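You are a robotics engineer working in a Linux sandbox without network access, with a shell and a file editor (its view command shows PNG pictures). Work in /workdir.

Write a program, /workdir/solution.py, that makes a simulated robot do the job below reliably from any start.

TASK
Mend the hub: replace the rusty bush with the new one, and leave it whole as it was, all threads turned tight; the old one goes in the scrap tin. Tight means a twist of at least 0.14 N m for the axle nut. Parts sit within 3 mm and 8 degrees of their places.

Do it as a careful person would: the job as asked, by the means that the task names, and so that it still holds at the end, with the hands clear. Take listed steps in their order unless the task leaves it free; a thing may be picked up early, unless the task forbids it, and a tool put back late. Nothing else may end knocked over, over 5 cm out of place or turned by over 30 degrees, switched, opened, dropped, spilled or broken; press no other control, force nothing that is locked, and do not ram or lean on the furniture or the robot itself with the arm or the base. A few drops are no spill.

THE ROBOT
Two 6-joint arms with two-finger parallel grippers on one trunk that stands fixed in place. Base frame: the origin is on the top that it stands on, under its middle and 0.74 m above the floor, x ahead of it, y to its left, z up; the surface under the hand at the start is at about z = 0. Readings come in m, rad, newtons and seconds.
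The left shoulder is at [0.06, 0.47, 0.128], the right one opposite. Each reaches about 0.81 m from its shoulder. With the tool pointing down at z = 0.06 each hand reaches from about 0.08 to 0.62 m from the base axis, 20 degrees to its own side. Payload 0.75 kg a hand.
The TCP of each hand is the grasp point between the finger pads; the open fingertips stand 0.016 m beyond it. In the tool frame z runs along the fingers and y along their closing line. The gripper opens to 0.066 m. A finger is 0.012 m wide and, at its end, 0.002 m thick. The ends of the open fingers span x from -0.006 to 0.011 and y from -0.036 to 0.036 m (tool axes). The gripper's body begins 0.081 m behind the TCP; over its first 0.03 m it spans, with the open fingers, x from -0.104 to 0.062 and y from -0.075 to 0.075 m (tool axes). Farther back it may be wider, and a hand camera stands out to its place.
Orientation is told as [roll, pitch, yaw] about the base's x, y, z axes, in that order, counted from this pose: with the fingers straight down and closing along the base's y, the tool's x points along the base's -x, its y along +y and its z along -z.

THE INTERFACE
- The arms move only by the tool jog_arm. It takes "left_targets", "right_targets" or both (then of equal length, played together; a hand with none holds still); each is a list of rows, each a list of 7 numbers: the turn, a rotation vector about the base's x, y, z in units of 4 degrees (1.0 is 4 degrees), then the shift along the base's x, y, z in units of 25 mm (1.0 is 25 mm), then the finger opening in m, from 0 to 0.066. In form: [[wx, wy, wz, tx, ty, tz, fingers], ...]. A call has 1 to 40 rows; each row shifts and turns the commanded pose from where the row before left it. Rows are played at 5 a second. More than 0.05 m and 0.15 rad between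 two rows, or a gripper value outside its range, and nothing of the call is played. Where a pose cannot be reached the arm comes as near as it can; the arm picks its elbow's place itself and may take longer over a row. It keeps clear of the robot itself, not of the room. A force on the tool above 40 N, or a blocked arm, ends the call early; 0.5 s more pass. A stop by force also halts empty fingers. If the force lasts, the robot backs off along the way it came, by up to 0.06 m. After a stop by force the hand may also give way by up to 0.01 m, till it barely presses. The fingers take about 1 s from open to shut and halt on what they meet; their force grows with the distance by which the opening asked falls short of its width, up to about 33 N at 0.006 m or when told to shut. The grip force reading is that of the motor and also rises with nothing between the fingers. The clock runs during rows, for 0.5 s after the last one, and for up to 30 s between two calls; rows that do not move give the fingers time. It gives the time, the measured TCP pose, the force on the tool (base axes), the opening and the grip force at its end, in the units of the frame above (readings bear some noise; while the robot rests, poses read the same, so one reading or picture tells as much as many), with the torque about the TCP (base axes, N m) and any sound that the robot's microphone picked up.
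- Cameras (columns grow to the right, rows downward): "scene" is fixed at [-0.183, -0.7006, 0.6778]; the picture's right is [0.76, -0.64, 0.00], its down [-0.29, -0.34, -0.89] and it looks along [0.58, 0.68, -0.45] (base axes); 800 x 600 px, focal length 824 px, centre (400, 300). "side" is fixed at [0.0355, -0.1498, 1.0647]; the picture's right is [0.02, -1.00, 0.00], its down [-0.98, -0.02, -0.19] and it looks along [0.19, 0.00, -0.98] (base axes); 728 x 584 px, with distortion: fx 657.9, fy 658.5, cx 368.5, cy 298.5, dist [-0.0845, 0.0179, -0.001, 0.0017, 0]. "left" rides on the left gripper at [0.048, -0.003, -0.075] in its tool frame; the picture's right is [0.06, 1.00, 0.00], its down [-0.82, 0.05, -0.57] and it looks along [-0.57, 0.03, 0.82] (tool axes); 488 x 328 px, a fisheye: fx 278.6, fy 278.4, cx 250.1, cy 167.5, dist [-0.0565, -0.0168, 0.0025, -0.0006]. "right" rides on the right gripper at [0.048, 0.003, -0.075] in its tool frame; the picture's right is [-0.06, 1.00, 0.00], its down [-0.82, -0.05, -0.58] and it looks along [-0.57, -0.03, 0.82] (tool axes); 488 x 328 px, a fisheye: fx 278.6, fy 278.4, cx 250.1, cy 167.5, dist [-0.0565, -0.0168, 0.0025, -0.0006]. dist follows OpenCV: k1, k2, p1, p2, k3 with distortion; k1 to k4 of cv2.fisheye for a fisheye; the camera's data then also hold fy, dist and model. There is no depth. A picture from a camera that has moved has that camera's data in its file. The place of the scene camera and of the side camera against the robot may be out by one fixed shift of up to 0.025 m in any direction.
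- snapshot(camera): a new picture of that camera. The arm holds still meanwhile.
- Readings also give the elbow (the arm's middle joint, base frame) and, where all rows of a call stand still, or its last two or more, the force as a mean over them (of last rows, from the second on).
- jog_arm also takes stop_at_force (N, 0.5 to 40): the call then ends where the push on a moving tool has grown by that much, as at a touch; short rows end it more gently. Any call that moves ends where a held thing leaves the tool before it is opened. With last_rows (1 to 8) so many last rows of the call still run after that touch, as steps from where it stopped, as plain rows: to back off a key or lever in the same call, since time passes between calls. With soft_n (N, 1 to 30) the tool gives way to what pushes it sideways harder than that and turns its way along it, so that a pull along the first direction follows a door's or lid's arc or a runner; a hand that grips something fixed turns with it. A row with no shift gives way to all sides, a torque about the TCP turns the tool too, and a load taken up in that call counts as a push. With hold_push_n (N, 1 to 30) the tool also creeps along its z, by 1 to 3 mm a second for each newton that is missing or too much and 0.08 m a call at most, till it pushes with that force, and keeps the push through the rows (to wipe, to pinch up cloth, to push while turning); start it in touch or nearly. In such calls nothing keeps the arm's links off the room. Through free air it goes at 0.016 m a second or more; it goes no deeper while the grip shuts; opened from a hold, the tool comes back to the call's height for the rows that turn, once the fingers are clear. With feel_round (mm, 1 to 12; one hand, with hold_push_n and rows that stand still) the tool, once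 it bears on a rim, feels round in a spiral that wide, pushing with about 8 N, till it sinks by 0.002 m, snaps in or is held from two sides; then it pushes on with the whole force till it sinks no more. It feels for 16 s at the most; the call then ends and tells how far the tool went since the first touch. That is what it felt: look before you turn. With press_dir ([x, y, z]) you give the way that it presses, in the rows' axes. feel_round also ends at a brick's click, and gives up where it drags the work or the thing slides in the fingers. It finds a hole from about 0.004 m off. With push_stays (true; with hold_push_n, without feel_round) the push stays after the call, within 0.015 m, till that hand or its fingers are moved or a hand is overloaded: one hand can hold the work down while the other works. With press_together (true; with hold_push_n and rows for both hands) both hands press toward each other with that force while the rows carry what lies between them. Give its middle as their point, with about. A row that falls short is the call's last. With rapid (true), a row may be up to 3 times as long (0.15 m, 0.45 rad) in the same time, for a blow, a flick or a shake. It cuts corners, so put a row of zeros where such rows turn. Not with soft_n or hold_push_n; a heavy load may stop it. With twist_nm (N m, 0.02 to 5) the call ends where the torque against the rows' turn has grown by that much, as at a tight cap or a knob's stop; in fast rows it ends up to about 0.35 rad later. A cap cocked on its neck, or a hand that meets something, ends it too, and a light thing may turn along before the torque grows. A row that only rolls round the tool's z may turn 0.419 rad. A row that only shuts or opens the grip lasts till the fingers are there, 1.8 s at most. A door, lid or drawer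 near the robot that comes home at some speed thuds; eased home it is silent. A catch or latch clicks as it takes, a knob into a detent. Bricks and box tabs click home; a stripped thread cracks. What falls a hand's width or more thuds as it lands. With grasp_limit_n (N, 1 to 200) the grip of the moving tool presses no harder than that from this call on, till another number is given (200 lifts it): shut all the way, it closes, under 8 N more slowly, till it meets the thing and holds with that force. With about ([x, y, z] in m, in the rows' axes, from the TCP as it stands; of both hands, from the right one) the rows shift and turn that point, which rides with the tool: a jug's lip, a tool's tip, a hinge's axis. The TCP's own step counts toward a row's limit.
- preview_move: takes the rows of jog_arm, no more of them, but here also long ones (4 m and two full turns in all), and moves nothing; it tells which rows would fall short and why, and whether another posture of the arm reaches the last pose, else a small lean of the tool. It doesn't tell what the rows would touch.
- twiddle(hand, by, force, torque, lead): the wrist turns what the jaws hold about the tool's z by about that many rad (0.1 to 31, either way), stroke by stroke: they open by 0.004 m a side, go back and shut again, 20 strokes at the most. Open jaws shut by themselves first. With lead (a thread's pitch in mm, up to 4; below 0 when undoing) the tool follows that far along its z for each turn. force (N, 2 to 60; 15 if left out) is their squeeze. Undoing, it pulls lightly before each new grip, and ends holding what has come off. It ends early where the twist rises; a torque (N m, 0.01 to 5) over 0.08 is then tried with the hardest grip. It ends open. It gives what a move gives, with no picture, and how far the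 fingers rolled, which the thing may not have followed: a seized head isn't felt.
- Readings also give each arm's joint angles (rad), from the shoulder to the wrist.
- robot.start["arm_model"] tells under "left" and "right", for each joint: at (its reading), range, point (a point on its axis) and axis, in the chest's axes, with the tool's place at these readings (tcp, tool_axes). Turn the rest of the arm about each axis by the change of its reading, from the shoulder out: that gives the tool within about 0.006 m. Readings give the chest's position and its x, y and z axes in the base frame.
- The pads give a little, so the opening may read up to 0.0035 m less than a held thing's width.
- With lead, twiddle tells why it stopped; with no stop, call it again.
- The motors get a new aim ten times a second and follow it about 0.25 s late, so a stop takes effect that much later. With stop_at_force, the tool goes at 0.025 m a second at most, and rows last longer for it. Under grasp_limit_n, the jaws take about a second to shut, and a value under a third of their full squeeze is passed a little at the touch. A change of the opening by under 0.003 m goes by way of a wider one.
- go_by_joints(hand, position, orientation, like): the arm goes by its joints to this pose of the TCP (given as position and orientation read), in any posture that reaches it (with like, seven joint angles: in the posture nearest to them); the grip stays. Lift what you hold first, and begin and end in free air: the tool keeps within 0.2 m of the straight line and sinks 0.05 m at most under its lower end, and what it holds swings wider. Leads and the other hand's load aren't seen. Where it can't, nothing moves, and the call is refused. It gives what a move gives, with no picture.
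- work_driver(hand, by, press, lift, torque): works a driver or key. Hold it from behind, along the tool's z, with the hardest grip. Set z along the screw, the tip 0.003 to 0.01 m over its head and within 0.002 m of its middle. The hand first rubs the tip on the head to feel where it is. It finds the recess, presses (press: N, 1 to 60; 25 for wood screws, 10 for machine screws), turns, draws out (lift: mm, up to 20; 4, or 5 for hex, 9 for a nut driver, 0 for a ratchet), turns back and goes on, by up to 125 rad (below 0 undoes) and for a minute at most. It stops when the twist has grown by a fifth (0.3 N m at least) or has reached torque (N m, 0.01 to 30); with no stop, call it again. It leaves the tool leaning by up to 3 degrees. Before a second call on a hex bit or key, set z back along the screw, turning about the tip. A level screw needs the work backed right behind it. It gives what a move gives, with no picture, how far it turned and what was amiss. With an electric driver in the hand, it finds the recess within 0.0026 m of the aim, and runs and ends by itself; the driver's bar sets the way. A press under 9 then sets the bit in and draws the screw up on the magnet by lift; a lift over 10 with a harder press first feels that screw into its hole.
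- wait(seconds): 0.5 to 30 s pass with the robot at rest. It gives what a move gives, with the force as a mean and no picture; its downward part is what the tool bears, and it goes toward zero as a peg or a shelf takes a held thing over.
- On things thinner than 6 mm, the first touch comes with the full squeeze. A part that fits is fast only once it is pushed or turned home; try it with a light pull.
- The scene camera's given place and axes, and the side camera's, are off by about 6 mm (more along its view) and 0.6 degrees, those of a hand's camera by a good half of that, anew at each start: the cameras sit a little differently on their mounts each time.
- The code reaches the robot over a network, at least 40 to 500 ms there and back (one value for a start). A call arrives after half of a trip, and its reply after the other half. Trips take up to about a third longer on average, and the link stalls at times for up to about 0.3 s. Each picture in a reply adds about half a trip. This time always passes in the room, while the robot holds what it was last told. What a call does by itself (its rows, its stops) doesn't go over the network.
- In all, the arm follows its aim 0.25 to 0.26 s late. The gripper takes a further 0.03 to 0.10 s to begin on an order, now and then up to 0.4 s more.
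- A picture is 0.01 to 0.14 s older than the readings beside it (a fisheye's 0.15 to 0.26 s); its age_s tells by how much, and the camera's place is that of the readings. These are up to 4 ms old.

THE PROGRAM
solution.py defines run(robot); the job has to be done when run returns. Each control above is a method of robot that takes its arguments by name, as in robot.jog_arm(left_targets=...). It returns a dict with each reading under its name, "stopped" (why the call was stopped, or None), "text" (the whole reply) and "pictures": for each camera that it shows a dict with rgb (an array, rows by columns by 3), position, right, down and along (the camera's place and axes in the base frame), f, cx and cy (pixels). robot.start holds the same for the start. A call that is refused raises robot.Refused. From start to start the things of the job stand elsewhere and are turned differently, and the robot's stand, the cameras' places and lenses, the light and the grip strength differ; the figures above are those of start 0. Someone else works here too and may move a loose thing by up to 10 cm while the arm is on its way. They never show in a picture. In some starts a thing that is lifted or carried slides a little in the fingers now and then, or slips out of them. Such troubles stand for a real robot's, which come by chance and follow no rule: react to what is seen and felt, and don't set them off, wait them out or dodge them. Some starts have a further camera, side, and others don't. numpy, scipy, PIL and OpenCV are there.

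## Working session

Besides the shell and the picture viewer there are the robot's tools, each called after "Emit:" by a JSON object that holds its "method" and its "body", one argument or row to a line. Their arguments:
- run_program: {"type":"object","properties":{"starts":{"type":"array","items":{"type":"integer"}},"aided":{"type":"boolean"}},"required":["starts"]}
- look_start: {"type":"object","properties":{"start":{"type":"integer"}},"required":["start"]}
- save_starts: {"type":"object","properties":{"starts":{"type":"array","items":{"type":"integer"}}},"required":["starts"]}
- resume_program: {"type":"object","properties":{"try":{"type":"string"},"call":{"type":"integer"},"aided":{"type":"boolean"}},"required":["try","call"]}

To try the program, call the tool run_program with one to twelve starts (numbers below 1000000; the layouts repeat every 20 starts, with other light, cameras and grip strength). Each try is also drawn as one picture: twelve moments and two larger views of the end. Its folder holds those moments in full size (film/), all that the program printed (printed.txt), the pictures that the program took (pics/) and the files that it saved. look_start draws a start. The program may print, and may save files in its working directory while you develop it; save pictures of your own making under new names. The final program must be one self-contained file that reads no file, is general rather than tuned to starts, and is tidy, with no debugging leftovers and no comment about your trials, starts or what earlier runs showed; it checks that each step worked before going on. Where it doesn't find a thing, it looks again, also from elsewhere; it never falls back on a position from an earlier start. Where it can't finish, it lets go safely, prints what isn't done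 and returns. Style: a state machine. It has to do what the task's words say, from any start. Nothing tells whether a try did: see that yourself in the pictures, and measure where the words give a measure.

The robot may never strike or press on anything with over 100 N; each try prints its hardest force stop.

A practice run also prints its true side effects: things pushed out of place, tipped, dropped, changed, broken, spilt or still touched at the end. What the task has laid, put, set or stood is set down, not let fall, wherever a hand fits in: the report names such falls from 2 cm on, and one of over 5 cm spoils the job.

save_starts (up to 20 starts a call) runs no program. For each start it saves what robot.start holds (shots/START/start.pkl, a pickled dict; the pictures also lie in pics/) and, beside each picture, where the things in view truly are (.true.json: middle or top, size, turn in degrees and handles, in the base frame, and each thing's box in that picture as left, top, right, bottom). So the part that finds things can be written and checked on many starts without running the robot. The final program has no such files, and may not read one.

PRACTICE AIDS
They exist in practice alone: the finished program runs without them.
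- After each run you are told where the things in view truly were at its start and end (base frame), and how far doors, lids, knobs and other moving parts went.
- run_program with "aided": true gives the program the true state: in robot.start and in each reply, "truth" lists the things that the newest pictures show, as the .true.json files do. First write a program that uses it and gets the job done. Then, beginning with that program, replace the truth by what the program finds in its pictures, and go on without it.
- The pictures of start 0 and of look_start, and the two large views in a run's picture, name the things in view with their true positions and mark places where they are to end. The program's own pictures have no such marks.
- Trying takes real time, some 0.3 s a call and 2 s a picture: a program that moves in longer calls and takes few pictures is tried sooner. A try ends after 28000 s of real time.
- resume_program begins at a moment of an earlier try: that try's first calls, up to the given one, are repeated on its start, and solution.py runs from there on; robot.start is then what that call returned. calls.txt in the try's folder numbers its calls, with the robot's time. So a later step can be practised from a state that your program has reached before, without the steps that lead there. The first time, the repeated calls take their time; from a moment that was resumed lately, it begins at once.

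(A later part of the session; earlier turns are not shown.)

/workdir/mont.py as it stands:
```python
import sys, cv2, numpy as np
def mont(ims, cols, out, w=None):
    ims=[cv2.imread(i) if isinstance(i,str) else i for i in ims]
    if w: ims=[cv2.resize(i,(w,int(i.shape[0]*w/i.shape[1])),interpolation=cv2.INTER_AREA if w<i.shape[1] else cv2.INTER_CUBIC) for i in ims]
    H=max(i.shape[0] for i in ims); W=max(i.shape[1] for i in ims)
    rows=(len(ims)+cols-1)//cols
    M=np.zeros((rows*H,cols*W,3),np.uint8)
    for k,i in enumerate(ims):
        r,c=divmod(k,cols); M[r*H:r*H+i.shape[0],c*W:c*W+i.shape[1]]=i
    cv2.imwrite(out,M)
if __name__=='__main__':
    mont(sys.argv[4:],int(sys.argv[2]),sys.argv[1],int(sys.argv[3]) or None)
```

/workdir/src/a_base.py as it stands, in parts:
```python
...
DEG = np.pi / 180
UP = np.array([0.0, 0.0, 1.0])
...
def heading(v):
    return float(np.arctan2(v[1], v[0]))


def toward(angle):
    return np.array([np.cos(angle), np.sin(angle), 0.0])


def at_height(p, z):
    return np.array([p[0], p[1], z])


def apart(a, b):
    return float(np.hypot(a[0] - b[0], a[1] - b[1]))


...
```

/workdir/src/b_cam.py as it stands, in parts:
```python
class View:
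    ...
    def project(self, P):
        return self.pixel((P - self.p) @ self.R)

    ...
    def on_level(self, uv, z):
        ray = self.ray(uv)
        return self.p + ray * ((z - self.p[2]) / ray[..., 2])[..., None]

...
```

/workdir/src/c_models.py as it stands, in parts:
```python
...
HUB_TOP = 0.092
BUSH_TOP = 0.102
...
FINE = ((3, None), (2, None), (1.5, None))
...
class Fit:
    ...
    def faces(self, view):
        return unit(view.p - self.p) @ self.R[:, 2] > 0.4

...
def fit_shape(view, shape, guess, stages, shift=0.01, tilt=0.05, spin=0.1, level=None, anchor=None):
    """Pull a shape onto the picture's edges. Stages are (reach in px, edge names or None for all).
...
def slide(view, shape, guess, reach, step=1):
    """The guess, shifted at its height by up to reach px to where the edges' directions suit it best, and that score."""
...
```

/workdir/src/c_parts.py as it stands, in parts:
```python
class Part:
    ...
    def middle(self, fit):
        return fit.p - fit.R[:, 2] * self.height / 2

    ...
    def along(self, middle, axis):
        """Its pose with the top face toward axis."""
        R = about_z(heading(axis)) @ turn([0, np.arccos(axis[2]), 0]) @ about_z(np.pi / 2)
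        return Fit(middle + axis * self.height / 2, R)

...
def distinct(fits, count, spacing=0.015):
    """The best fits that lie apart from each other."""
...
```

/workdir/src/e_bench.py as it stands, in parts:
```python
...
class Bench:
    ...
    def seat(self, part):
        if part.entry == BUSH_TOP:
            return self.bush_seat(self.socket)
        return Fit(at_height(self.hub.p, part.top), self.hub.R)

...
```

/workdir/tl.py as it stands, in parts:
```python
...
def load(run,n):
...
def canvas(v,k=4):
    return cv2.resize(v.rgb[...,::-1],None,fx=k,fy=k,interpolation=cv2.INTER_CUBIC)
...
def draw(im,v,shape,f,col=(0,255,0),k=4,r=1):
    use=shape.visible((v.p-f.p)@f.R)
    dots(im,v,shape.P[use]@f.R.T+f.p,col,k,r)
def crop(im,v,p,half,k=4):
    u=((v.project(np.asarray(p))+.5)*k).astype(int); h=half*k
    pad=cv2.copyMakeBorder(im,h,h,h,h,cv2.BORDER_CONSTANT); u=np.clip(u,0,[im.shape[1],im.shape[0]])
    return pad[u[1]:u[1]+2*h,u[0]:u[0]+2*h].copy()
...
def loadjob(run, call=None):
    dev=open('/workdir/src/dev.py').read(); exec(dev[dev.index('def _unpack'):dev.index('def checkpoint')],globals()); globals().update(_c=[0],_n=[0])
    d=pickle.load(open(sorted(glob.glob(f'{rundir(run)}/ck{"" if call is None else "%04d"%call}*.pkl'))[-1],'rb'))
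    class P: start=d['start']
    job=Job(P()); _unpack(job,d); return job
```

```bash
cd /workdir; R=runs/045_start134; python3 mont.py v/a.png 2 700 $R/snap50.png $R/snap51.png $R/snap52.png $R/snap53.png; grep -n "=====\|# tin" runs/045_start140/trace.txt | head -12; grep -c . runs/045_start140/trace.txt; ls runs/045_start140/film
```

```text
2:   # ===== survey at call 0
17:   # ===== find_loose_things at call 11
22:   # tin [0.176  0.0964 0.04  ] 112
33:   # ===== take_off_nut at call 22
163:   # ===== take_off_spacer at call 113
200:   # ===== take_off_sprocket at call 140
237:   # ===== find_rusty_bush at call 167
243:   # ===== scrap_rusty_bush at call 170
248:   # tin [0.1502 0.1113 0.04  ] 90
267:   # tin under 1.0
292:   # ===== scrap_rusty_bush at call 208
297:   # tin [0.1458 0.1265 0.04  ] 90
623
00_0s.png
01_46s.png
02_89s.png
03_112s.png
04_159s.png
05_221s.png
06_312s.png
07_439s.png
08_606s.png
09_707s.png
10_828s.png
11_920s.png[ WARN:0@0.022] global loadsave.cpp:275 findDecoder imread_('runs/045_start134/snap50.png'): can't open/read file: check file path/integrity
[ WARN:0@0.022] global loadsave.cpp:275 findDecoder imread_('runs/045_start134/snap51.png'): can't open/read file: check file path/integrity
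[ WARN:0@0.022] global loadsave.cpp:275 findDecoder imread_('runs/045_start134/snap52.png'): can't open/read file: check file path/integrity
[ WARN:0@0.022] global loadsave.cpp:275 findDecoder imread_('runs/045_start134/snap53.png'): can't open/read file: check file path/integrity
Traceback (most recent call last):
  File "/workdir/mont.py", line 12, in <module>
    mont(sys.argv[4:],int(sys.argv[2]),sys.argv[1],int(sys.argv[3]) or None)
    ~~~~^^^^^^^^^^^^^^^^^^^^^^^^^^^^^^^^^^^^^^^^^^^^^^^^^^^^^^^^^^^^^^^^^^^^
  File "/workdir/mont.py", line 4, in mont
    if w: ims=[cv2.resize(i,(w,int(i.shape[0]*w/i.shape[1])),interpolation=cv2.INTER_AREA if w<i.shape[1] else cv2.INTER_CUBIC) for i in ims]
                                   ^^^^^^^
AttributeError: 'NoneType' object has no attribute 'shape'
```

View /workdir/v/a.png

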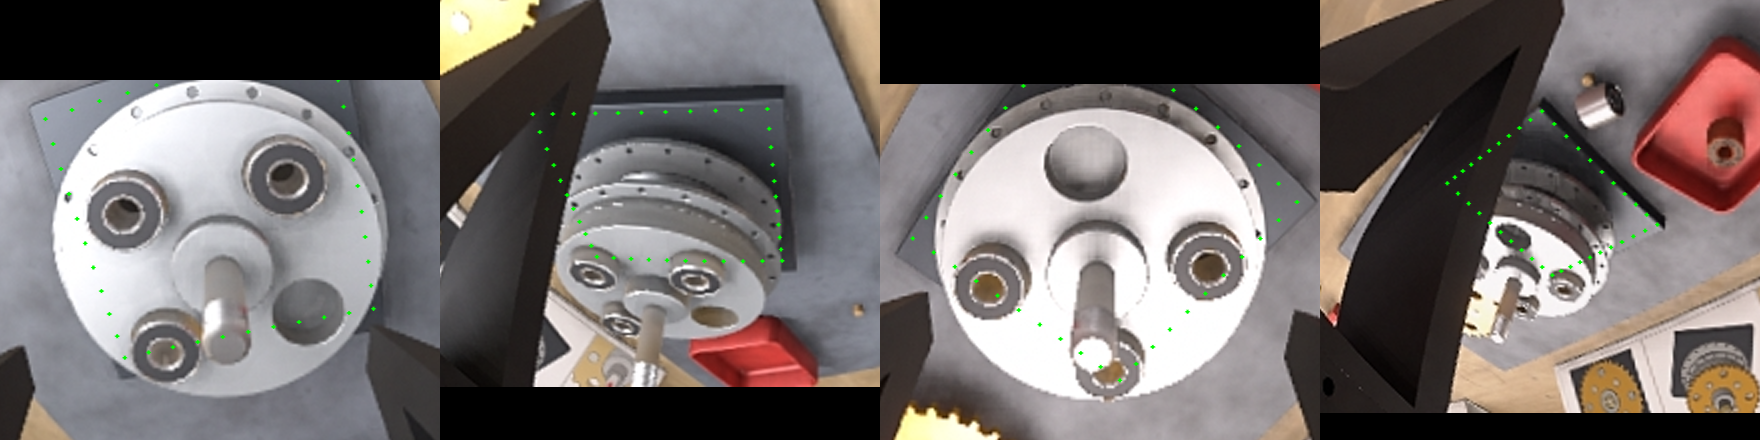

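View /workdir/runs/045_start140/film.png

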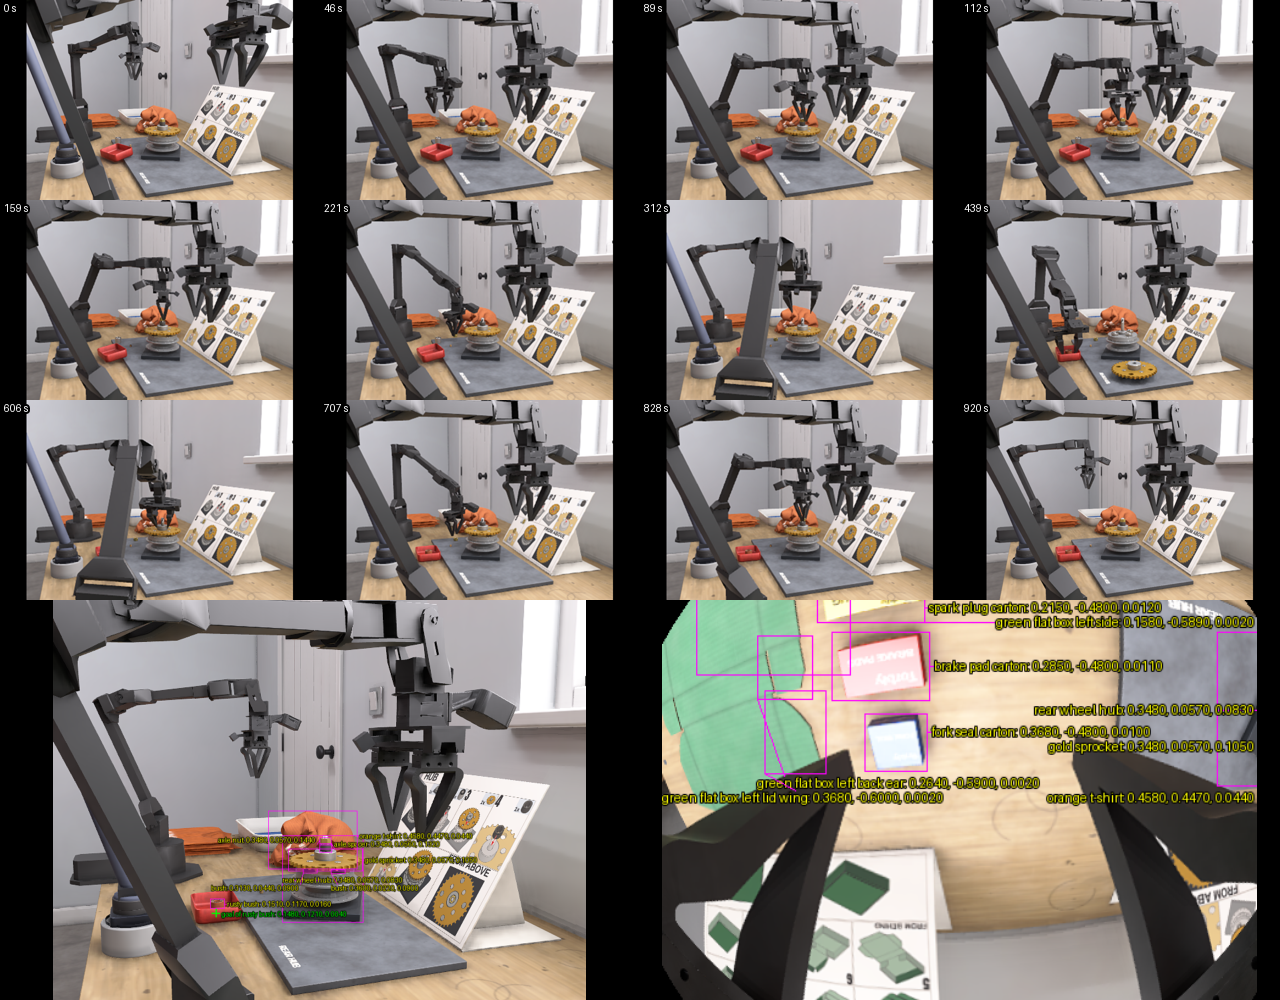

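```bash
cd /workdir; R=runs/045_start134; ls $R | head -8; python3 mont.py v/a.png 2 700 $R/snap050.png $R/snap051.png $R/snap052.png $R/snap053.png; sed -n 262,298p runs/045_start140/trace.txt | cut -c1-150
```

```text
calls.txt
ck0000_survey.pkl
ck0011_find_loose_things.pkl
ck0022_take_off_nut.pkl
ck0115_take_off_spacer.pkl
ck0144_take_off_sprocket.pkl
ck0174_find_rusty_bush.pkl
ck0177_scrap_rusty_bush.pkl
184 snap41 l
   # in hand rusty bush 0.82 [-0.2 -0.1 -0. ] [0. 0. 0.]
185 402 l [151.3 106.5  86.1] [ -0.   -0.1 -80.4] F [ 1 -2  0] Tz -0.04 gap 24.8    
186 snap42 l
   # in hand rusty bush 0.76 [ 0.2 -0.1  0.1] [0. 0. 0.]
   # tin under 1.0
187 404 l [151.1 108.5  64. ] [  0.1   0.  -80.3] F [ 0 -1 -1] Tz -0.03 gap 24.8    
188 snap43 l
   # in hand rusty bush 0.85 [-0.1  0.2 -0.1] [0. 0. 0.]
189 406 l [150.7 106.7  61.3] [  0.1  -0.2 -80.3] F [ 1 -2 -2] Tz 0.01 gap 24.4    
190 408 l [150.5 107.2  57.5] [ -0.   -0.1 -80.2] F [ 1 -4 -1] Tz -0.02 gap 24.4    
191 410 l [151.3 108.   54.1] [  0.2   0.  -80.2] F [ 0 -1 -2] Tz -0.04 gap 24.4    
192 412 l [151.1 106.4  50.9] [  0.   -0.2 -80.2] F [ 1 -5 -1] Tz -0.04 gap 24.4    
193 413 l [150.3 107.8  47.6] [ -0.1   0.3 -80.3] F [-1  4 -2] Tz -0.07 gap 24.4    
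194 415 l [150.6 106.9  45.1] [ -0.    0.  -80.2] F [ 0  0 -2] Tz -0.01 gap 24.4    
195 417 l [150.6 107.7  42.8] [ -0.    0.1 -80.3] F [ 0  2 -2] Tz 0.02 gap 24.4    
196 418 l [151.  106.9  41.9] [  0.1  -0.2 -80.2] F [ 0 -2  2] Tz -0.08 gap 24.5    
197 420 l [151.2 105.8  40.9] [  0.1  -0.5 -80.2] F [-1  2  7] Tz 0.06 gap 24.7    
198 422 l [151.8 105.2  38. ] [  0.   -0.7 -80.2] F [0 1 8] Tz 0.0 gap 24.7    
199 424 l [152.1 106.1  33.5] [  0.2  -0.4 -80.3] F [-2  2  2] Tz -0.06 gap 24.6    
200 426 l [151.5 105.4  31.1] [  0.1  -0.5 -80. ] F [ 2 -4  1] Tz 0.07 gap 24.7    
201 428 l [151.6 105.9  28.1] [  0.1  -0.4 -80.1] F [1 1 6] Tz 0.08 gap 24.7    
202 430 l [151.2 105.6  25.7] [  0.1  -0.4 -80.1] F [-1  2 -3] Tz -0.01 gap 24.7    
203 432 l [150.7 106.5  19.4] [ -0.   -0.1 -80.3] F [-1  1 -2] Tz -0.03 gap 24.7    
204 434 l [151.2 106.4  18.5] [  0.1  -0.4 -80.3] F [0 1 2] Tz 0.04 gap 24.8    
205 436 l [151.4 106.1  18.5] [  0.   -0.5 -80. ] F [-1  3 10] Tz 0.03 gap 24.8    
206 437 l [151.5 105.6  19.5] [  0.   -0.5 -80.1] F [ 0 -1 -2] Tz -0.01 gap 24.8    
   # lowered [  0.5  -1.3 -23.9] [-0.4 -0.   0.1]
207 439 l [151.4 105.5  19.5] [ -0.1  -0.5 -80.2] F [-1  0 -2] Tz -0.01 gap 41.7    
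208 441 l [151.3 106.2  39.7] [ -0.   -0.4 -80.1] F [ 2 -5 -2] Tz -0.03 gap 41.7    
   # ===== scrap_rusty_bush at call 208
209 446 l [140.6 165.  181.4] [ -0.    0.1 -76.1] F [ 3 -9  3] Tz -0.01 gap 65.6    
210 snap44 l
211 448 l [136.9 177.8 215.7] [  0.   -0.  -75.8] F [ 2 -6  3] Tz -0.01 gap 65.6    
212 snap45 l
   # tin [0.1458 0.1265 0.04  ] 90
   # brown 140
```

View /workdir/v/a.png

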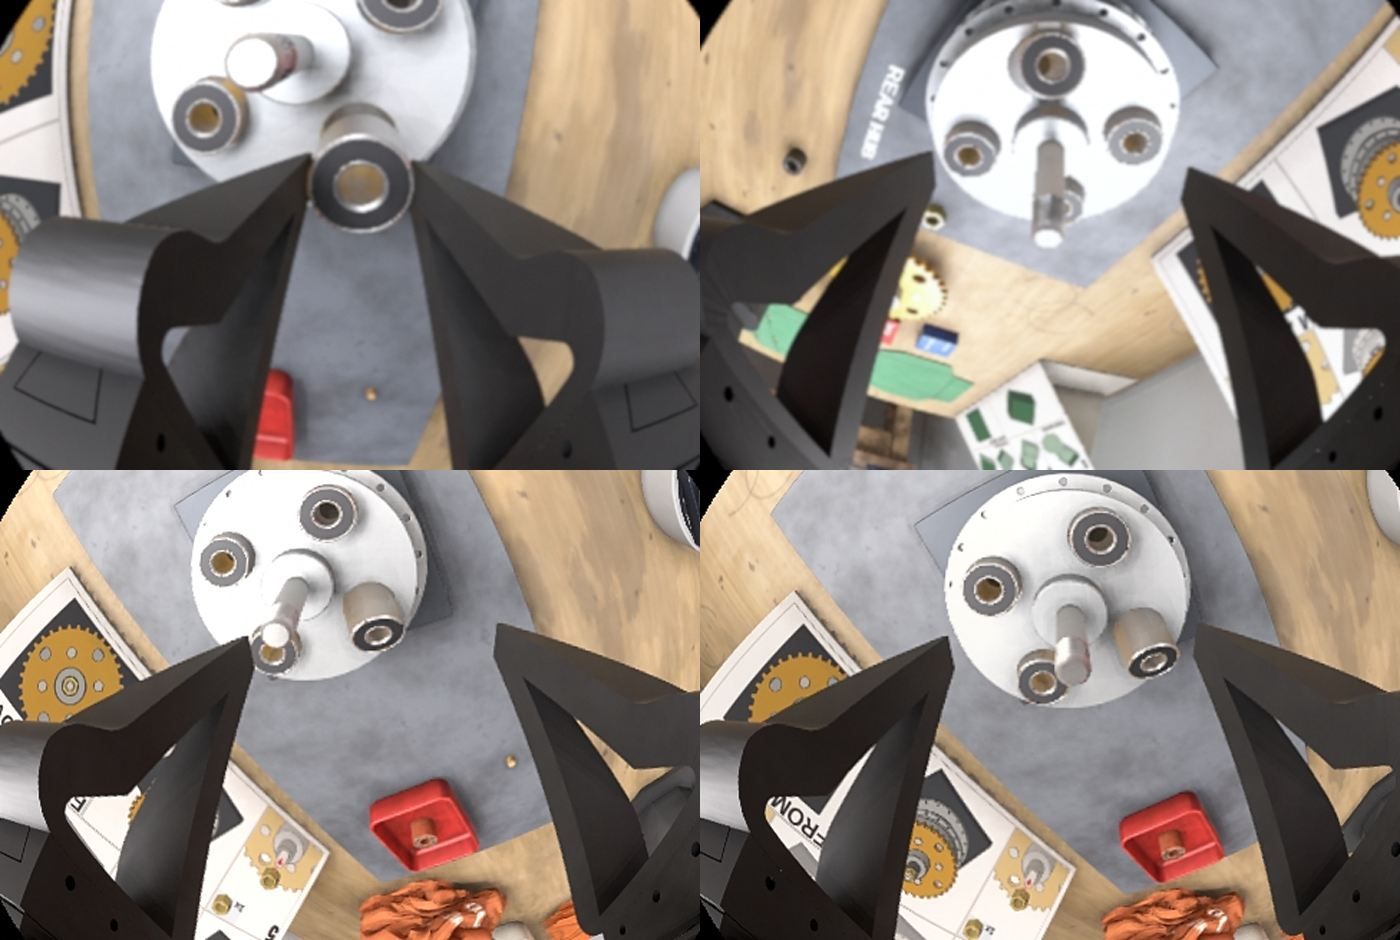

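```bash
cd /workdir; cat src/b_cam.py | sed -n 1,80p; sed -n 1,140p src/c_models.py; cat tl.py; grep -h "seated new bush" runs/04[45]*/trace.txt runs/03[78]*/trace.txt | awk '{$1=$2=$3=$4="";print}' | cut -c1-32 | paste - - - -
```

```text
class View:
    """One picture of a fisheye hand camera. Pixel centres lie on whole numbers."""

    def __init__(self, picture):
        self.rgb = np.asarray(picture['rgb'])
        self.image = self.rgb.astype(np.float32)
        self.focal = np.array([picture['f'], picture.get('fy', picture['f'])])
        self.middle = np.array([picture['cx'], picture['cy']]) - 0.5
        self.dist = np.asarray(picture['dist'], float)
        self.p = np.array(picture['position'], float)
        axes = np.array([picture['right'], picture['down'], picture['along']], float).T
        self.R = Rotation.from_matrix(axes).as_matrix()
        self.clear = self.lens_mask()

    def lens_mask(self):
        rows, columns = np.indices(self.rgb.shape[:2])
        mask = np.hypot(columns - self.middle[0], rows - self.middle[1]) < 0.88 * self.focal[0]
        mask[:3] = mask[-3:] = mask[:, :3] = mask[:, -3:] = False
        return mask

    @cached_property
    def grain(self):
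        """The edges' directions as complex numbers with the angle doubled; faint edges give small ones."""
        image = cv2.GaussianBlur(self.image, (0, 0), 0.8)
        slope = (cv2.Sobel(image, -1, 1, 0) + 1j * cv2.Sobel(image, -1, 0, 1)) / 8
        return ((slope ** 2).mean(2) / ((np.abs(slope) ** 2).mean(2) + 9) * self.clear).astype(np.complex64)

    def bend(self, angle):
        a, k = angle * angle, self.dist
        return 1 + a * (k[0] + a * (k[1] + a * (k[2] + a * k[3])))

    def pixel(self, X):
        """Pixels of points given in the camera's axes."""
        r = np.hypot(X[..., 0], X[..., 1]) + 1e-12
        angle = np.minimum(np.arctan2(r, X[..., 2]), 1.4)
        return X[..., :2] * (angle * self.bend(angle) / r)[..., None] * self.focal + self.middle

    def project(self, P):
        return self.pixel((P - self.p) @ self.R)

    def ray(self, uv):
        xy = (np.asarray(uv, float) - self.middle) / self.focal
        r = np.hypot(xy[..., 0], xy[..., 1]) + 1e-12
        angle = r
        for _ in range(12):
            angle = r / self.bend(angle)
        return np.concatenate([xy * (np.sin(angle) / r)[..., None], np.cos(angle)[..., None]], -1) @ self.R.T

    def on_level(self, uv, z):
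        ray = self.ray(uv)
        return self.p + ray * ((z - self.p[2]) / ray[..., 2])[..., None]

    def sees(self, uv):
        rows, columns = self.clear.shape
        at = np.clip(np.round(uv), 0, [columns - 1, rows - 1]).astype(int)
        return self.clear[at[..., 1], at[..., 0]]

    def cover(self, P):
        """Leave out the pixels behind a thing with these points."""
        hull = cv2.convexHull(np.round(self.project(P)).astype(np.int32))
        mask = cv2.fillConvexPoly(np.zeros(self.clear.shape, np.uint8), hull, 1)
        self.clear &= cv2.dilate(mask, np.ones((7, 7), np.uint8)) == 0
        self.__dict__.pop('grain', None)

    def colours(self, uv, image=None):
        flat = np.asarray(uv, np.float32).reshape(-1, 2)
        count = len(flat)
        flat = np.resize(flat, (-(-count // 512), 512, 2))
        out = cv2.remap(self.image if image is None else image, flat[..., 0], flat[..., 1],
                        cv2.INTER_CUBIC, borderMode=cv2.BORDER_REPLICATE)
        return out.reshape((-1,) + out.shape[2:])[:count].reshape(np.shape(uv)[:-1] + out.shape[2:])

    def normals(self, P, N, T):
        """Pixels of edge points and the edge's normals there, on the side of N."""
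        uv = self.project(P)
        t = unit(self.project(P + T * 1e-4) - uv)
        n = np.stack([t[:, 1], -t[:, 0]], 1)
        return uv, n * np.where(((self.project(P + N * 1e-4) - uv) * n).sum(1) < 0, -1, 1)[:, None]


BOARD = 0.012
STAND_TOP = 0.022
HUB_TOP = 0.092
BUSH_TOP = 0.102
PLATE = 0.110
BOSS_TOP = 0.125
NUT_SEAT = 0.139
NUT_FREE = 0.1465
AXLE_TOP = 0.154
PIN_CIRCLE = 0.03625
TIN_TOP = 0.04
FINE = ((3, None), (2, None), (1.5, None))


def circle(radius, z, count, centre=(0, 0), first=0.0, side=1):
    """Points, normals and tangents of a level circle; side -1 makes it a hole."""
    a = first + np.arange(count) * 2 * np.pi / count
    N = np.stack([np.cos(a), np.sin(a), 0 * a], 1)
    return N * radius + [centre[0], centre[1], z], N * side, np.cross(UP, N)


def polygon(corners, shares):
    step = np.roll(corners, -1, 0) - corners
    T = np.tile(unit(step), (len(shares), 1))
    return np.concatenate([corners + step * share for share in shares]), np.cross(T, UP), T


def hexagon(radius, z, centre=(0, 0), shares=(0.2, 0.4, 0.6, 0.8)):
    return polygon(circle(radius, z, 6, centre)[0], shares)


class Shape:
    """The edges of a thing in its own frame, each as (points, kind, name, polarity).

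    The kind tells when an edge shows: 'flat' with the top face, 'top' where the wall below it faces away, 'foot' where
    the wall above it faces the camera, 'rim' in either case, 'side' where the sight grazes the wall. Polarity 1 means
    brighter along the normal. Blocks are upright cylinders (x, y, radius, low, high) that hide edges.
    """

    def __init__(self, edges, blocks=()):
        self.P, self.N, self.T = (np.concatenate([edge[0][k] for edge in edges]) for k in range(3))
        self.kind, self.name, self.sign = (np.concatenate([[edge[k]] * len(edge[0][0]) for edge in edges])
                                           for k in (1, 2, 3))
        self.kinds = [self.kind == kind for kind in ('flat', 'top', 'foot', 'rim', 'side')]
        self.blocks = blocks

    def visible(self, eye):
        sight = unit(eye - self.P)
        slant = (unit(sight * [1, 1, 0]) * self.N).sum(1)
        above, facing = sight[:, 2] > 0.25, (sight * self.N).sum(1) > 0.05
        ok = np.select(self.kinds, [above, above & ~facing, facing, above | facing, np.abs(slant) < 0.13], False)
        for x, y, radius, low, high in self.blocks:
            for z in np.linspace(low, high, 8):
                Q = self.P + sight * ((z - self.P[:, 2]) / sight[:, 2])[:, None]
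                ok &= (z < self.P[:, 2] + 0.002) | (np.hypot(Q[:, 0] - x, Q[:, 1] - y) > radius)
        return ok


def seat_of(k):
    return PIN_CIRCLE * toward((k + 0.5) * np.pi / 2)


def sprocket_shape():
    """The sprocket about the middle of its plate's top, without what the axle and its parts may hide."""
    corners = [radius * toward(2.46 * DEG + k * 2 * np.pi / 34 + width / 2 / radius) for k in range(34)
               for radius, width in ((0.06414, -0.0055), (0.069, -0.0039), (0.069, 0.0039), (0.06414, 0.0055))]
    edges = [(polygon(np.array(corners), (0.5,)), 'top', 'teeth', 0),
             (circle(0.0205, 0.015, 36), 'top', 'boss', 0), (circle(0.0205, 0, 36), 'foot', 'boss', 0)]
    for k in range(4):
        edges.append((circle(0.007, 0, 12, 0.04914 * toward(k * np.pi / 2), side=-1), 'top', 'holes', 0))
        edges.append((hexagon(0.00658, 0.0017, seat_of(k), (0.35, 0.65)), 'flat', 'bolts', 0))
    return Shape(edges, [(0, 0, 0.0204, 0.001, 0.015), (0, 0, 0.012, 0.015, AXLE_TOP - PLATE)])


def spinning_sprocket_shape():
    """Those of its edges that do not depend on how it is spun."""
    P, N, T = circle(0.0665, 0, 60)
    return Shape([((P, T, N), 'flat', 'flanks', 0), (circle(0.069, 0, 60), 'top', 'tips', 0),
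                  (circle(0.06414, 0, 60), 'top', 'roots', 0), (circle(0.0205, 0.015, 24), 'rim', 'boss', 0)])


SPROCKET, SPINNING_SPROCKET = sprocket_shape(), spinning_sprocket_shape()


def hub_shape(rusty=None, empty=None):
    """The bare hub about the middle of its bushes' tops."""
    edges = [(circle(0.05455, -0.01, 90), 'rim', 'rim', -1), (circle(0.0628, -0.0292, 90), 'foot', 'flange', -1),
             (circle(0.0158, 0.001, 30), 'foot', 'collar', -1), (circle(0.0043, 0.0515, 14), 'flat', 'axle', 0)]
    blocks = [(0, 0, 0.006, 0.002, 0.049), (0, 0, 0.0156, -0.009, 0.001)]
    for k in range(4):
        centre = seat_of(k)[:2]
        if k == empty:
            edges.append((circle(0.0134, -0.0103, 36, centre, side=-1), 'foot', 'socket', -1))
            continue
        edges.append((circle(0.013, -0.0103, 28, centre), 'foot', 'feet', 1))
        if k == rusty:
            edges.append((circle(0.013, 0, 28, centre), 'top', 'rust', 1))
        else:
            edges.append((circle(0.0114, 0, 28, centre), 'flat', 'rings', 1))
            edges.append((circle(0.006, 0, 20, centre), 'flat', 'rings', LINE))
        blocks.append((*centre, 0.0128, -0.009, 0))
    return Shape(edges, blocks)


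def barrel_shape(radius, height, kind):
    """A part on its side: its ends, and along its wall the outline ('side') or the streaks that light draws ('foot')."""
    lines = [circle(radius, -depth, 24) for depth in np.linspace(0.2, 0.8, 8 if kind == 'side' else 4) * height]
    return Shape([((P, N, np.tile(UP, (len(P), 1))), kind, 'wall', 0) for P, N, _ in lines]
                 + [(circle(radius, -height, 36), 'foot', 'foot', 0), (circle(radius, 0, 36), 'rim', 'rim', 0)])


class Fit:
    """A thing's pose, with the share of its visible edge points that a picture bears out."""

    def __init__(self, p, R, share=0.0):
        self.p, self.R, self.share = np.array(p, float), R, share

    @property
    def yaw(self):
        return heading(self.R[:, 0])

    @property
    def tilt(self):
        return float(np.arccos(np.clip(self.R[2, 2], -1, 1)))

    @property
    def lies(self):
        return self.tilt > 65 * DEG

    @property
    def askew(self):
        return 30 * DEG < self.tilt <= 65 * DEG

    def faces(self, view):
        return unit(view.p - self.p) @ self.R[:, 2] > 0.4

    def place(self, points):
        return points @ self.R.T + self.p
import pickle, numpy as np, cv2, sys, glob, os, time
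np.set_printoptions(precision=4, suppress=True, linewidth=200)
src=''.join(open('/workdir/src/'+f).read() for f in sorted(os.listdir('/workdir/src')) if f.endswith('.py') and f!='dev.py')
exec(compile(src,'solution','exec'),globals())
from mont import mont
def note(*a): print('   #',*a)
def change(a, b): return f'{np.round((a.p - b.p) * 1000, 1)} {np.round(turn_vector(a.R @ b.R.T) / DEG, 1)}'
def rundir(run):
    return sorted(glob.glob(f'/workdir/runs/{run}' if 'start' in run else f'/workdir/runs/{run}*'))[0] if not run.startswith('/') else run
def load(run,n):
    f=f'{rundir(run)}/snap{n:03d}'
    d=pickle.load(open(f+'.pkl','rb'))
    v=View.__new__(View); v.__dict__.update(d['view'])
    if not hasattr(v,'rgb'):
        v.rgb=cv2.imread(f+'.png')[...,::-1].copy(); v.clear=np.unpackbits(v.clear).reshape(v.rgb.shape[:2])>0
    v.image=v.rgb.astype(np.float32); v.meta=d
    v.truth={t['name']:t for t in d['state'].get('truth',[])}
    return v
def moves(run):
    out=[]
    with open(rundir(run)+'/moves.pkl','rb') as f:
        while True:
            try: out.append(pickle.load(f))
            except EOFError: return out
def canvas(v,k=4):
    return cv2.resize(v.rgb[...,::-1],None,fx=k,fy=k,interpolation=cv2.INTER_CUBIC)
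def dots(im,v,P,col=(0,255,0),k=4,r=1):
    for u in v.project(np.asarray(P)):
        cv2.circle(im,(int(round(((u[0]+.5)*k-.5)*16)),int(round(((u[1]+.5)*k-.5)*16))),int(r*16),col,-1,cv2.LINE_AA,4)
def draw(im,v,shape,f,col=(0,255,0),k=4,r=1):
    use=shape.visible((v.p-f.p)@f.R)
    dots(im,v,shape.P[use]@f.R.T+f.p,col,k,r)
def crop(im,v,p,half,k=4):
    u=((v.project(np.asarray(p))+.5)*k).astype(int); h=half*k
    pad=cv2.copyMakeBorder(im,h,h,h,h,cv2.BORDER_CONSTANT); u=np.clip(u,0,[im.shape[1],im.shape[0]])
    return pad[u[1]:u[1]+2*h,u[0]:u[0]+2*h].copy()
def label(im,t):
    cv2.putText(im,str(t),(3,14),0,.45,(0,0,0),3); cv2.putText(im,str(t),(3,14),0,.45,(255,255,255),1); return im
def loadjob(run, call=None):
    dev=open('/workdir/src/dev.py').read(); exec(dev[dev.index('def _unpack'):dev.index('def checkpoint')],globals()); globals().update(_c=[0],_n=[0])
    d=pickle.load(open(sorted(glob.glob(f'{rundir(run)}/ck{"" if call is None else "%04d"%call}*.pkl'))[-1],'rb'))
    class P: start=d['start']
    job=Job(P()); _unpack(job,d); return job
    1.0 [-0. -0. -1.1] [ 0.1 0. 	    1.0 [ 0.2 -0.1 -1. ] [ 0.2 0	    1.0 [ 0.2 -0.3 -0.6] [0.1 0.	    0.99 [ 0.3 -0.3 -1.5] [0.1 0
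    1.0 [-0.1 0.6 -1.2] [-0. 0. 	    0.99 [ 0.4 -0.6 -1. ] [0. 0.	    1.0 [ 0.5 -0.4 -1. ] [0.1 0.	    1.0 [ 0.5 1.2 -1.8] [-0.3 0.
    1.0 [ 0.5 -0.8 -1.1] [0.2 0.	    1.0 [-0.1 -0.2 -0.9] [0.1 0.	    0.97 [ 0.1 -0.2 -0.4] [ 0.1 	    0.99 [ 0.3 -0.9 -0.8] [0.1 0
    0.97 [ 0. -0.2 -1.4] [0.1 0.	    1.0 [ 0.2 -0.6 -1.4] [0.1 0.	    0.64 [1.2 7.8 8.2] [-0.5 -0.	    0.38 [-3.4 -7.3 7.1] [ 0. 0.
    0.39 [-1.8 -9.2 8.7] [ 0.2 -	    0.39 [-5.1 -3.2 1.2] [0. 0. 	    0.35 [-1.8 -9.6 9.6] [ 0.1 -	    0.39 [-2. -9. 8.4] [ 0.2 -0.
    0.33 [-2.2 -8.1 7.2] [0.1 0.	    1.0 [ 0.2 0.1 -1.3] [ 0. 0. 	    0.97 [ 0.2 -0.2 -0.5] [ 0. 0	    1.0 [-0. -0.1 -0.5] [ 0.2 0.
    1.0 [-0.1 -0.3 -0.8] [ 0.2 0	    0.99 [ 0.1 -0.2 -1.3] [ 0.1 	    1.0 [ 0.4 -0.4 -0.8] [ 0.1 0	    1.0 [ 0.4 -0.6 -1. ] [ 0.1 0
    0.97 [ 0.1 -0.7 -0.7] [0.1 0	    1.0 [ 0.1 -0.1 -1. ] [ 0. 0.	    1.0 [ 0.4 -0.2 -1.3] [ 0.1 0	    1.0 [ 0.5 -0.6 -1.6] [ 0.1 0
    0.97 [ 0. -0.3 -0.8] [ 0.2 0	    1.0 [ 0.2 -0.9 -1.3] [0.1 0.	    0.97 [ 0.1 -0.5 -1. ] [0. 0.	    0.99 [ 0.4 -0.5 -1.3] [ 0.1 
    0.97 [ 0.2 -0.4 -0.4] [ 0.2 	    0.99 [ 0.3 -0.8 -1.8] [ 0. 0	    0.57 [-1.1 3.4 11.3] [-0. 0.	    1.0 [ 0.2 -0.7 -1.3] [ 0.1 0
    1.0 [ 0.1 -0.7 -0.7] [0.1 0.	    1.0 [ 0.1 -0.2 -0.6] [ 0.1 -	    1.0 [ 0.1 -0.1 -0.8] [0.1 0.	    0.99 [ 0.3 0.9 -1.5] [-0.2 -
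    0.97 [-0.2 -0.1 -0.5] [0.1 0	    1.0 [ 0.4 0.3 -0.9] [-0.1 0.	    1.0 [-0. -0.2 -1.4] [0.1 0. 	    0.99 [ 0. -0.1 -1.6] [0.1 0.
    0.99 [-0. -0.4 -1.8] [0.1 0.	    1.0 [ 0.2 -0.1 -1.6] [ 0.1 0	    1.0 [ 0.4 -0.6 -1. ] [0.1 0.	    0.97 [ 0.6 -1.1 -1.5] [0.2 0
    0.99 [ 0.2 0.1 -0.6] [ 0. 0.			
```

```bash
cd /workdir; sed -n 140,215p src/c_models.py; cat > t.py <<'EOF'
from tl import *
job=loadjob('045_start134',240); b=job.bush; seat=job.seat(b)
ims=[]
import re
for n in (51,52,53,49,54):
    v=load('045_start134',n)
    axes=[toward(yaw)*np.sin(t)+UP*np.cos(t) for yaw in np.arange(0,360,15)*DEG for t in (0.2,0.45,0.7,0.95)]
    if n in(49,54): continue
    rough=[b.along(at_height(seat.p,HUB_TOP+0.005),a) for a in axes]
    rough=distinct([slide(v,b.end,f,10) for f in rough if f.faces(v)],6,0)
    fits=sorted([fit_shape(v,b.end,f,FINE,0.003,0.1,0.1) for f in rough],key=lambda f:-f.share)
    for f in fits[:4]: print(n,round(f.share,2),round(f.tilt/DEG),round(heading(f.R[:,2])/DEG),np.round((b.middle(f)-seat.p)*1000,1),np.round((f.p-seat.p)*1000,1),f.faces(v), round(apart(v.on_level(v.project(f.p),BUSH_TOP),seat.p)*1000,1))
    im=canvas(v); draw(im,v,b.end,fits[0]); ims.append(crop(im,v,seat.p,50))
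cv2.imwrite('v/a.png',np.hstack(ims))
EOF
python3 t.py
```

```text
        return points @ self.R.T + self.p

    def __matmul__(self, other):
        return Fit(self.place(other.p), self.R @ other.R)

    def inverse(self):
        return Fit(-self.p @ self.R, self.R.T)

    def shifted(self, step):
        return Fit(self.p + step, self.R)

    def spun(self, angle):
        return Fit(self.p, about_z(angle) @ self.R)


def outline(view, shape, fit, use):
    return view.normals(fit.place(shape.P[use]), shape.N[use] @ fit.R.T, shape.T[use] @ fit.R.T)


def fit_shape(view, shape, guess, stages, shift=0.01, tilt=0.05, spin=0.1, level=None, anchor=None):
    """Pull a shape onto the picture's edges. Stages are (reach in px, edge names or None for all).

    shift, level (height), tilt and spin say how far the pose is expected to lie from anchor (or guess).
    """
    anchor = anchor or guess
    spread = np.array([shift, shift, level or shift, tilt, tilt, spin, 0.15])
    x = np.r_[guess.p - anchor.p, turn_vector(guess.R @ anchor.R.T), 0] / spread

    def pose(x):
        return Fit(anchor.p + x[:3] * spread[:3], turn(x[3:6] * spread[3:6]) @ anchor.R)

    for reach, names in stages:
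        fit = pose(x)
        use = shape.visible((view.p - fit.p) @ fit.R) & view.sees(view.project(fit.place(shape.P)))
        if names:
            use &= np.isin(shape.name, names)
        if use.sum() < 8:
            return fit
        uv, n = outline(view, shape, fit, use)
        offset, strength, polarity = view.edges(uv, n, reach, shape.sign[use])
        seen, ok = uv + n * offset[:, None], strength > 2.5
        weight = ok * np.sqrt(np.minimum(strength / 10, 1))

        def miss(x):
            return ((view.project(pose(x).place(shape.P[use])) - seen) * n).sum(1) + x[6] * spread[6] * polarity

        scale = max(0.4, reach / 4)
        for _ in range(5):
            r = miss(x)
            J = np.stack([(miss(x + step) - r) / 1e-3 for step in np.eye(7) * 1e-3], 1)
            w = weight ** 2 / (1 + (r / scale) ** 2) / (2 * scale) ** 2
            x = x - np.linalg.solve(J.T @ (J * w[:, None]) + np.eye(7), J.T @ (w * r) + x)
    fit = pose(x)
    fit.share = np.sum(ok & (np.abs(miss(x)) < 0.7)) / max(use.sum(), len(use) / 5)
    return fit


def slide(view, shape, guess, reach, step=1):
    """The guess, shifted at its height by up to reach px to where the edges' directions suit it best, and that score."""
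    use = shape.visible((view.p - guess.p) @ guess.R)
    if not use.any():
        return Fit(guess.p, guess.R)
    uv, n = outline(view, shape, guess, use)
    shifts = np.arange(-reach, reach + 1, step)
    rows, columns = view.clear.shape
    u = np.clip(np.round(uv[:, 0]).astype(int)[:, None, None] + shifts[None, None], 0, columns - 1)
    v = np.clip(np.round(uv[:, 1]).astype(int)[:, None, None] + shifts[None, :, None], 0, rows - 1)
    suits = (((n[:, 0] - 1j * n[:, 1]) ** 2)[:, None, None] * view.grain[v, u]).real
    scores = np.array([suits[shape.name[use] == name].mean(0) for name in np.unique(shape.name[use])])
    score = (scores.mean(0) + scores.min(0)) / 2
    row, column = np.unravel_index(score.argmax(), score.shape)
    p = view.on_level(view.project(guess.p) + shifts[[column, row]], guess.p[2])
    return Fit(p, guess.R, score.max())


def agreement(view, shape, places, axes, blur):
51 1.0 25 123 [ 4.2  3.  -6.3] [1.4 7.2 4.5] True 5.8
51 0.96 26 105 [ 2.8  2.3 -6.1] [1.5 7.3 4.7] True 5.9
51 0.93 27 83 [ 0.6  2.3 -4.8] [1.3 7.7 5.8] True 5.9
51 0.91 27 83 [ 0.6  2.2 -4.9] [1.3 7.7 5.7] True 5.9
52 0.97 26 83 [ 1.4  4.4 -7.5] [2.  9.6 3.3] True 11.3
52 0.95 26 83 [ 1.4  4.5 -8. ] [2.1 9.8 2.8] True 11.3
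52 0.95 26 83 [ 1.5  4.5 -8. ] [2.1 9.8 2.8] True 11.3
52 0.95 26 82 [ 1.4  4.6 -8. ] [2.1 9.8 2.8] True 11.3
53 0.9 26 80 [ 1.7  5.2 -7.6] [ 2.6 10.4  3.2] True 12.6
53 0.9 26 82 [ 1.8  5.3 -7.9] [ 2.6 10.6  2.9] True 12.6
53 0.89 26 81 [ 1.7  5.3 -7.8] [ 2.6 10.5  3. ] True 12.6
53 0.89 26 82 [ 1.8  4.9 -7.1] [ 2.6 10.2  3.7] True 12.6
```

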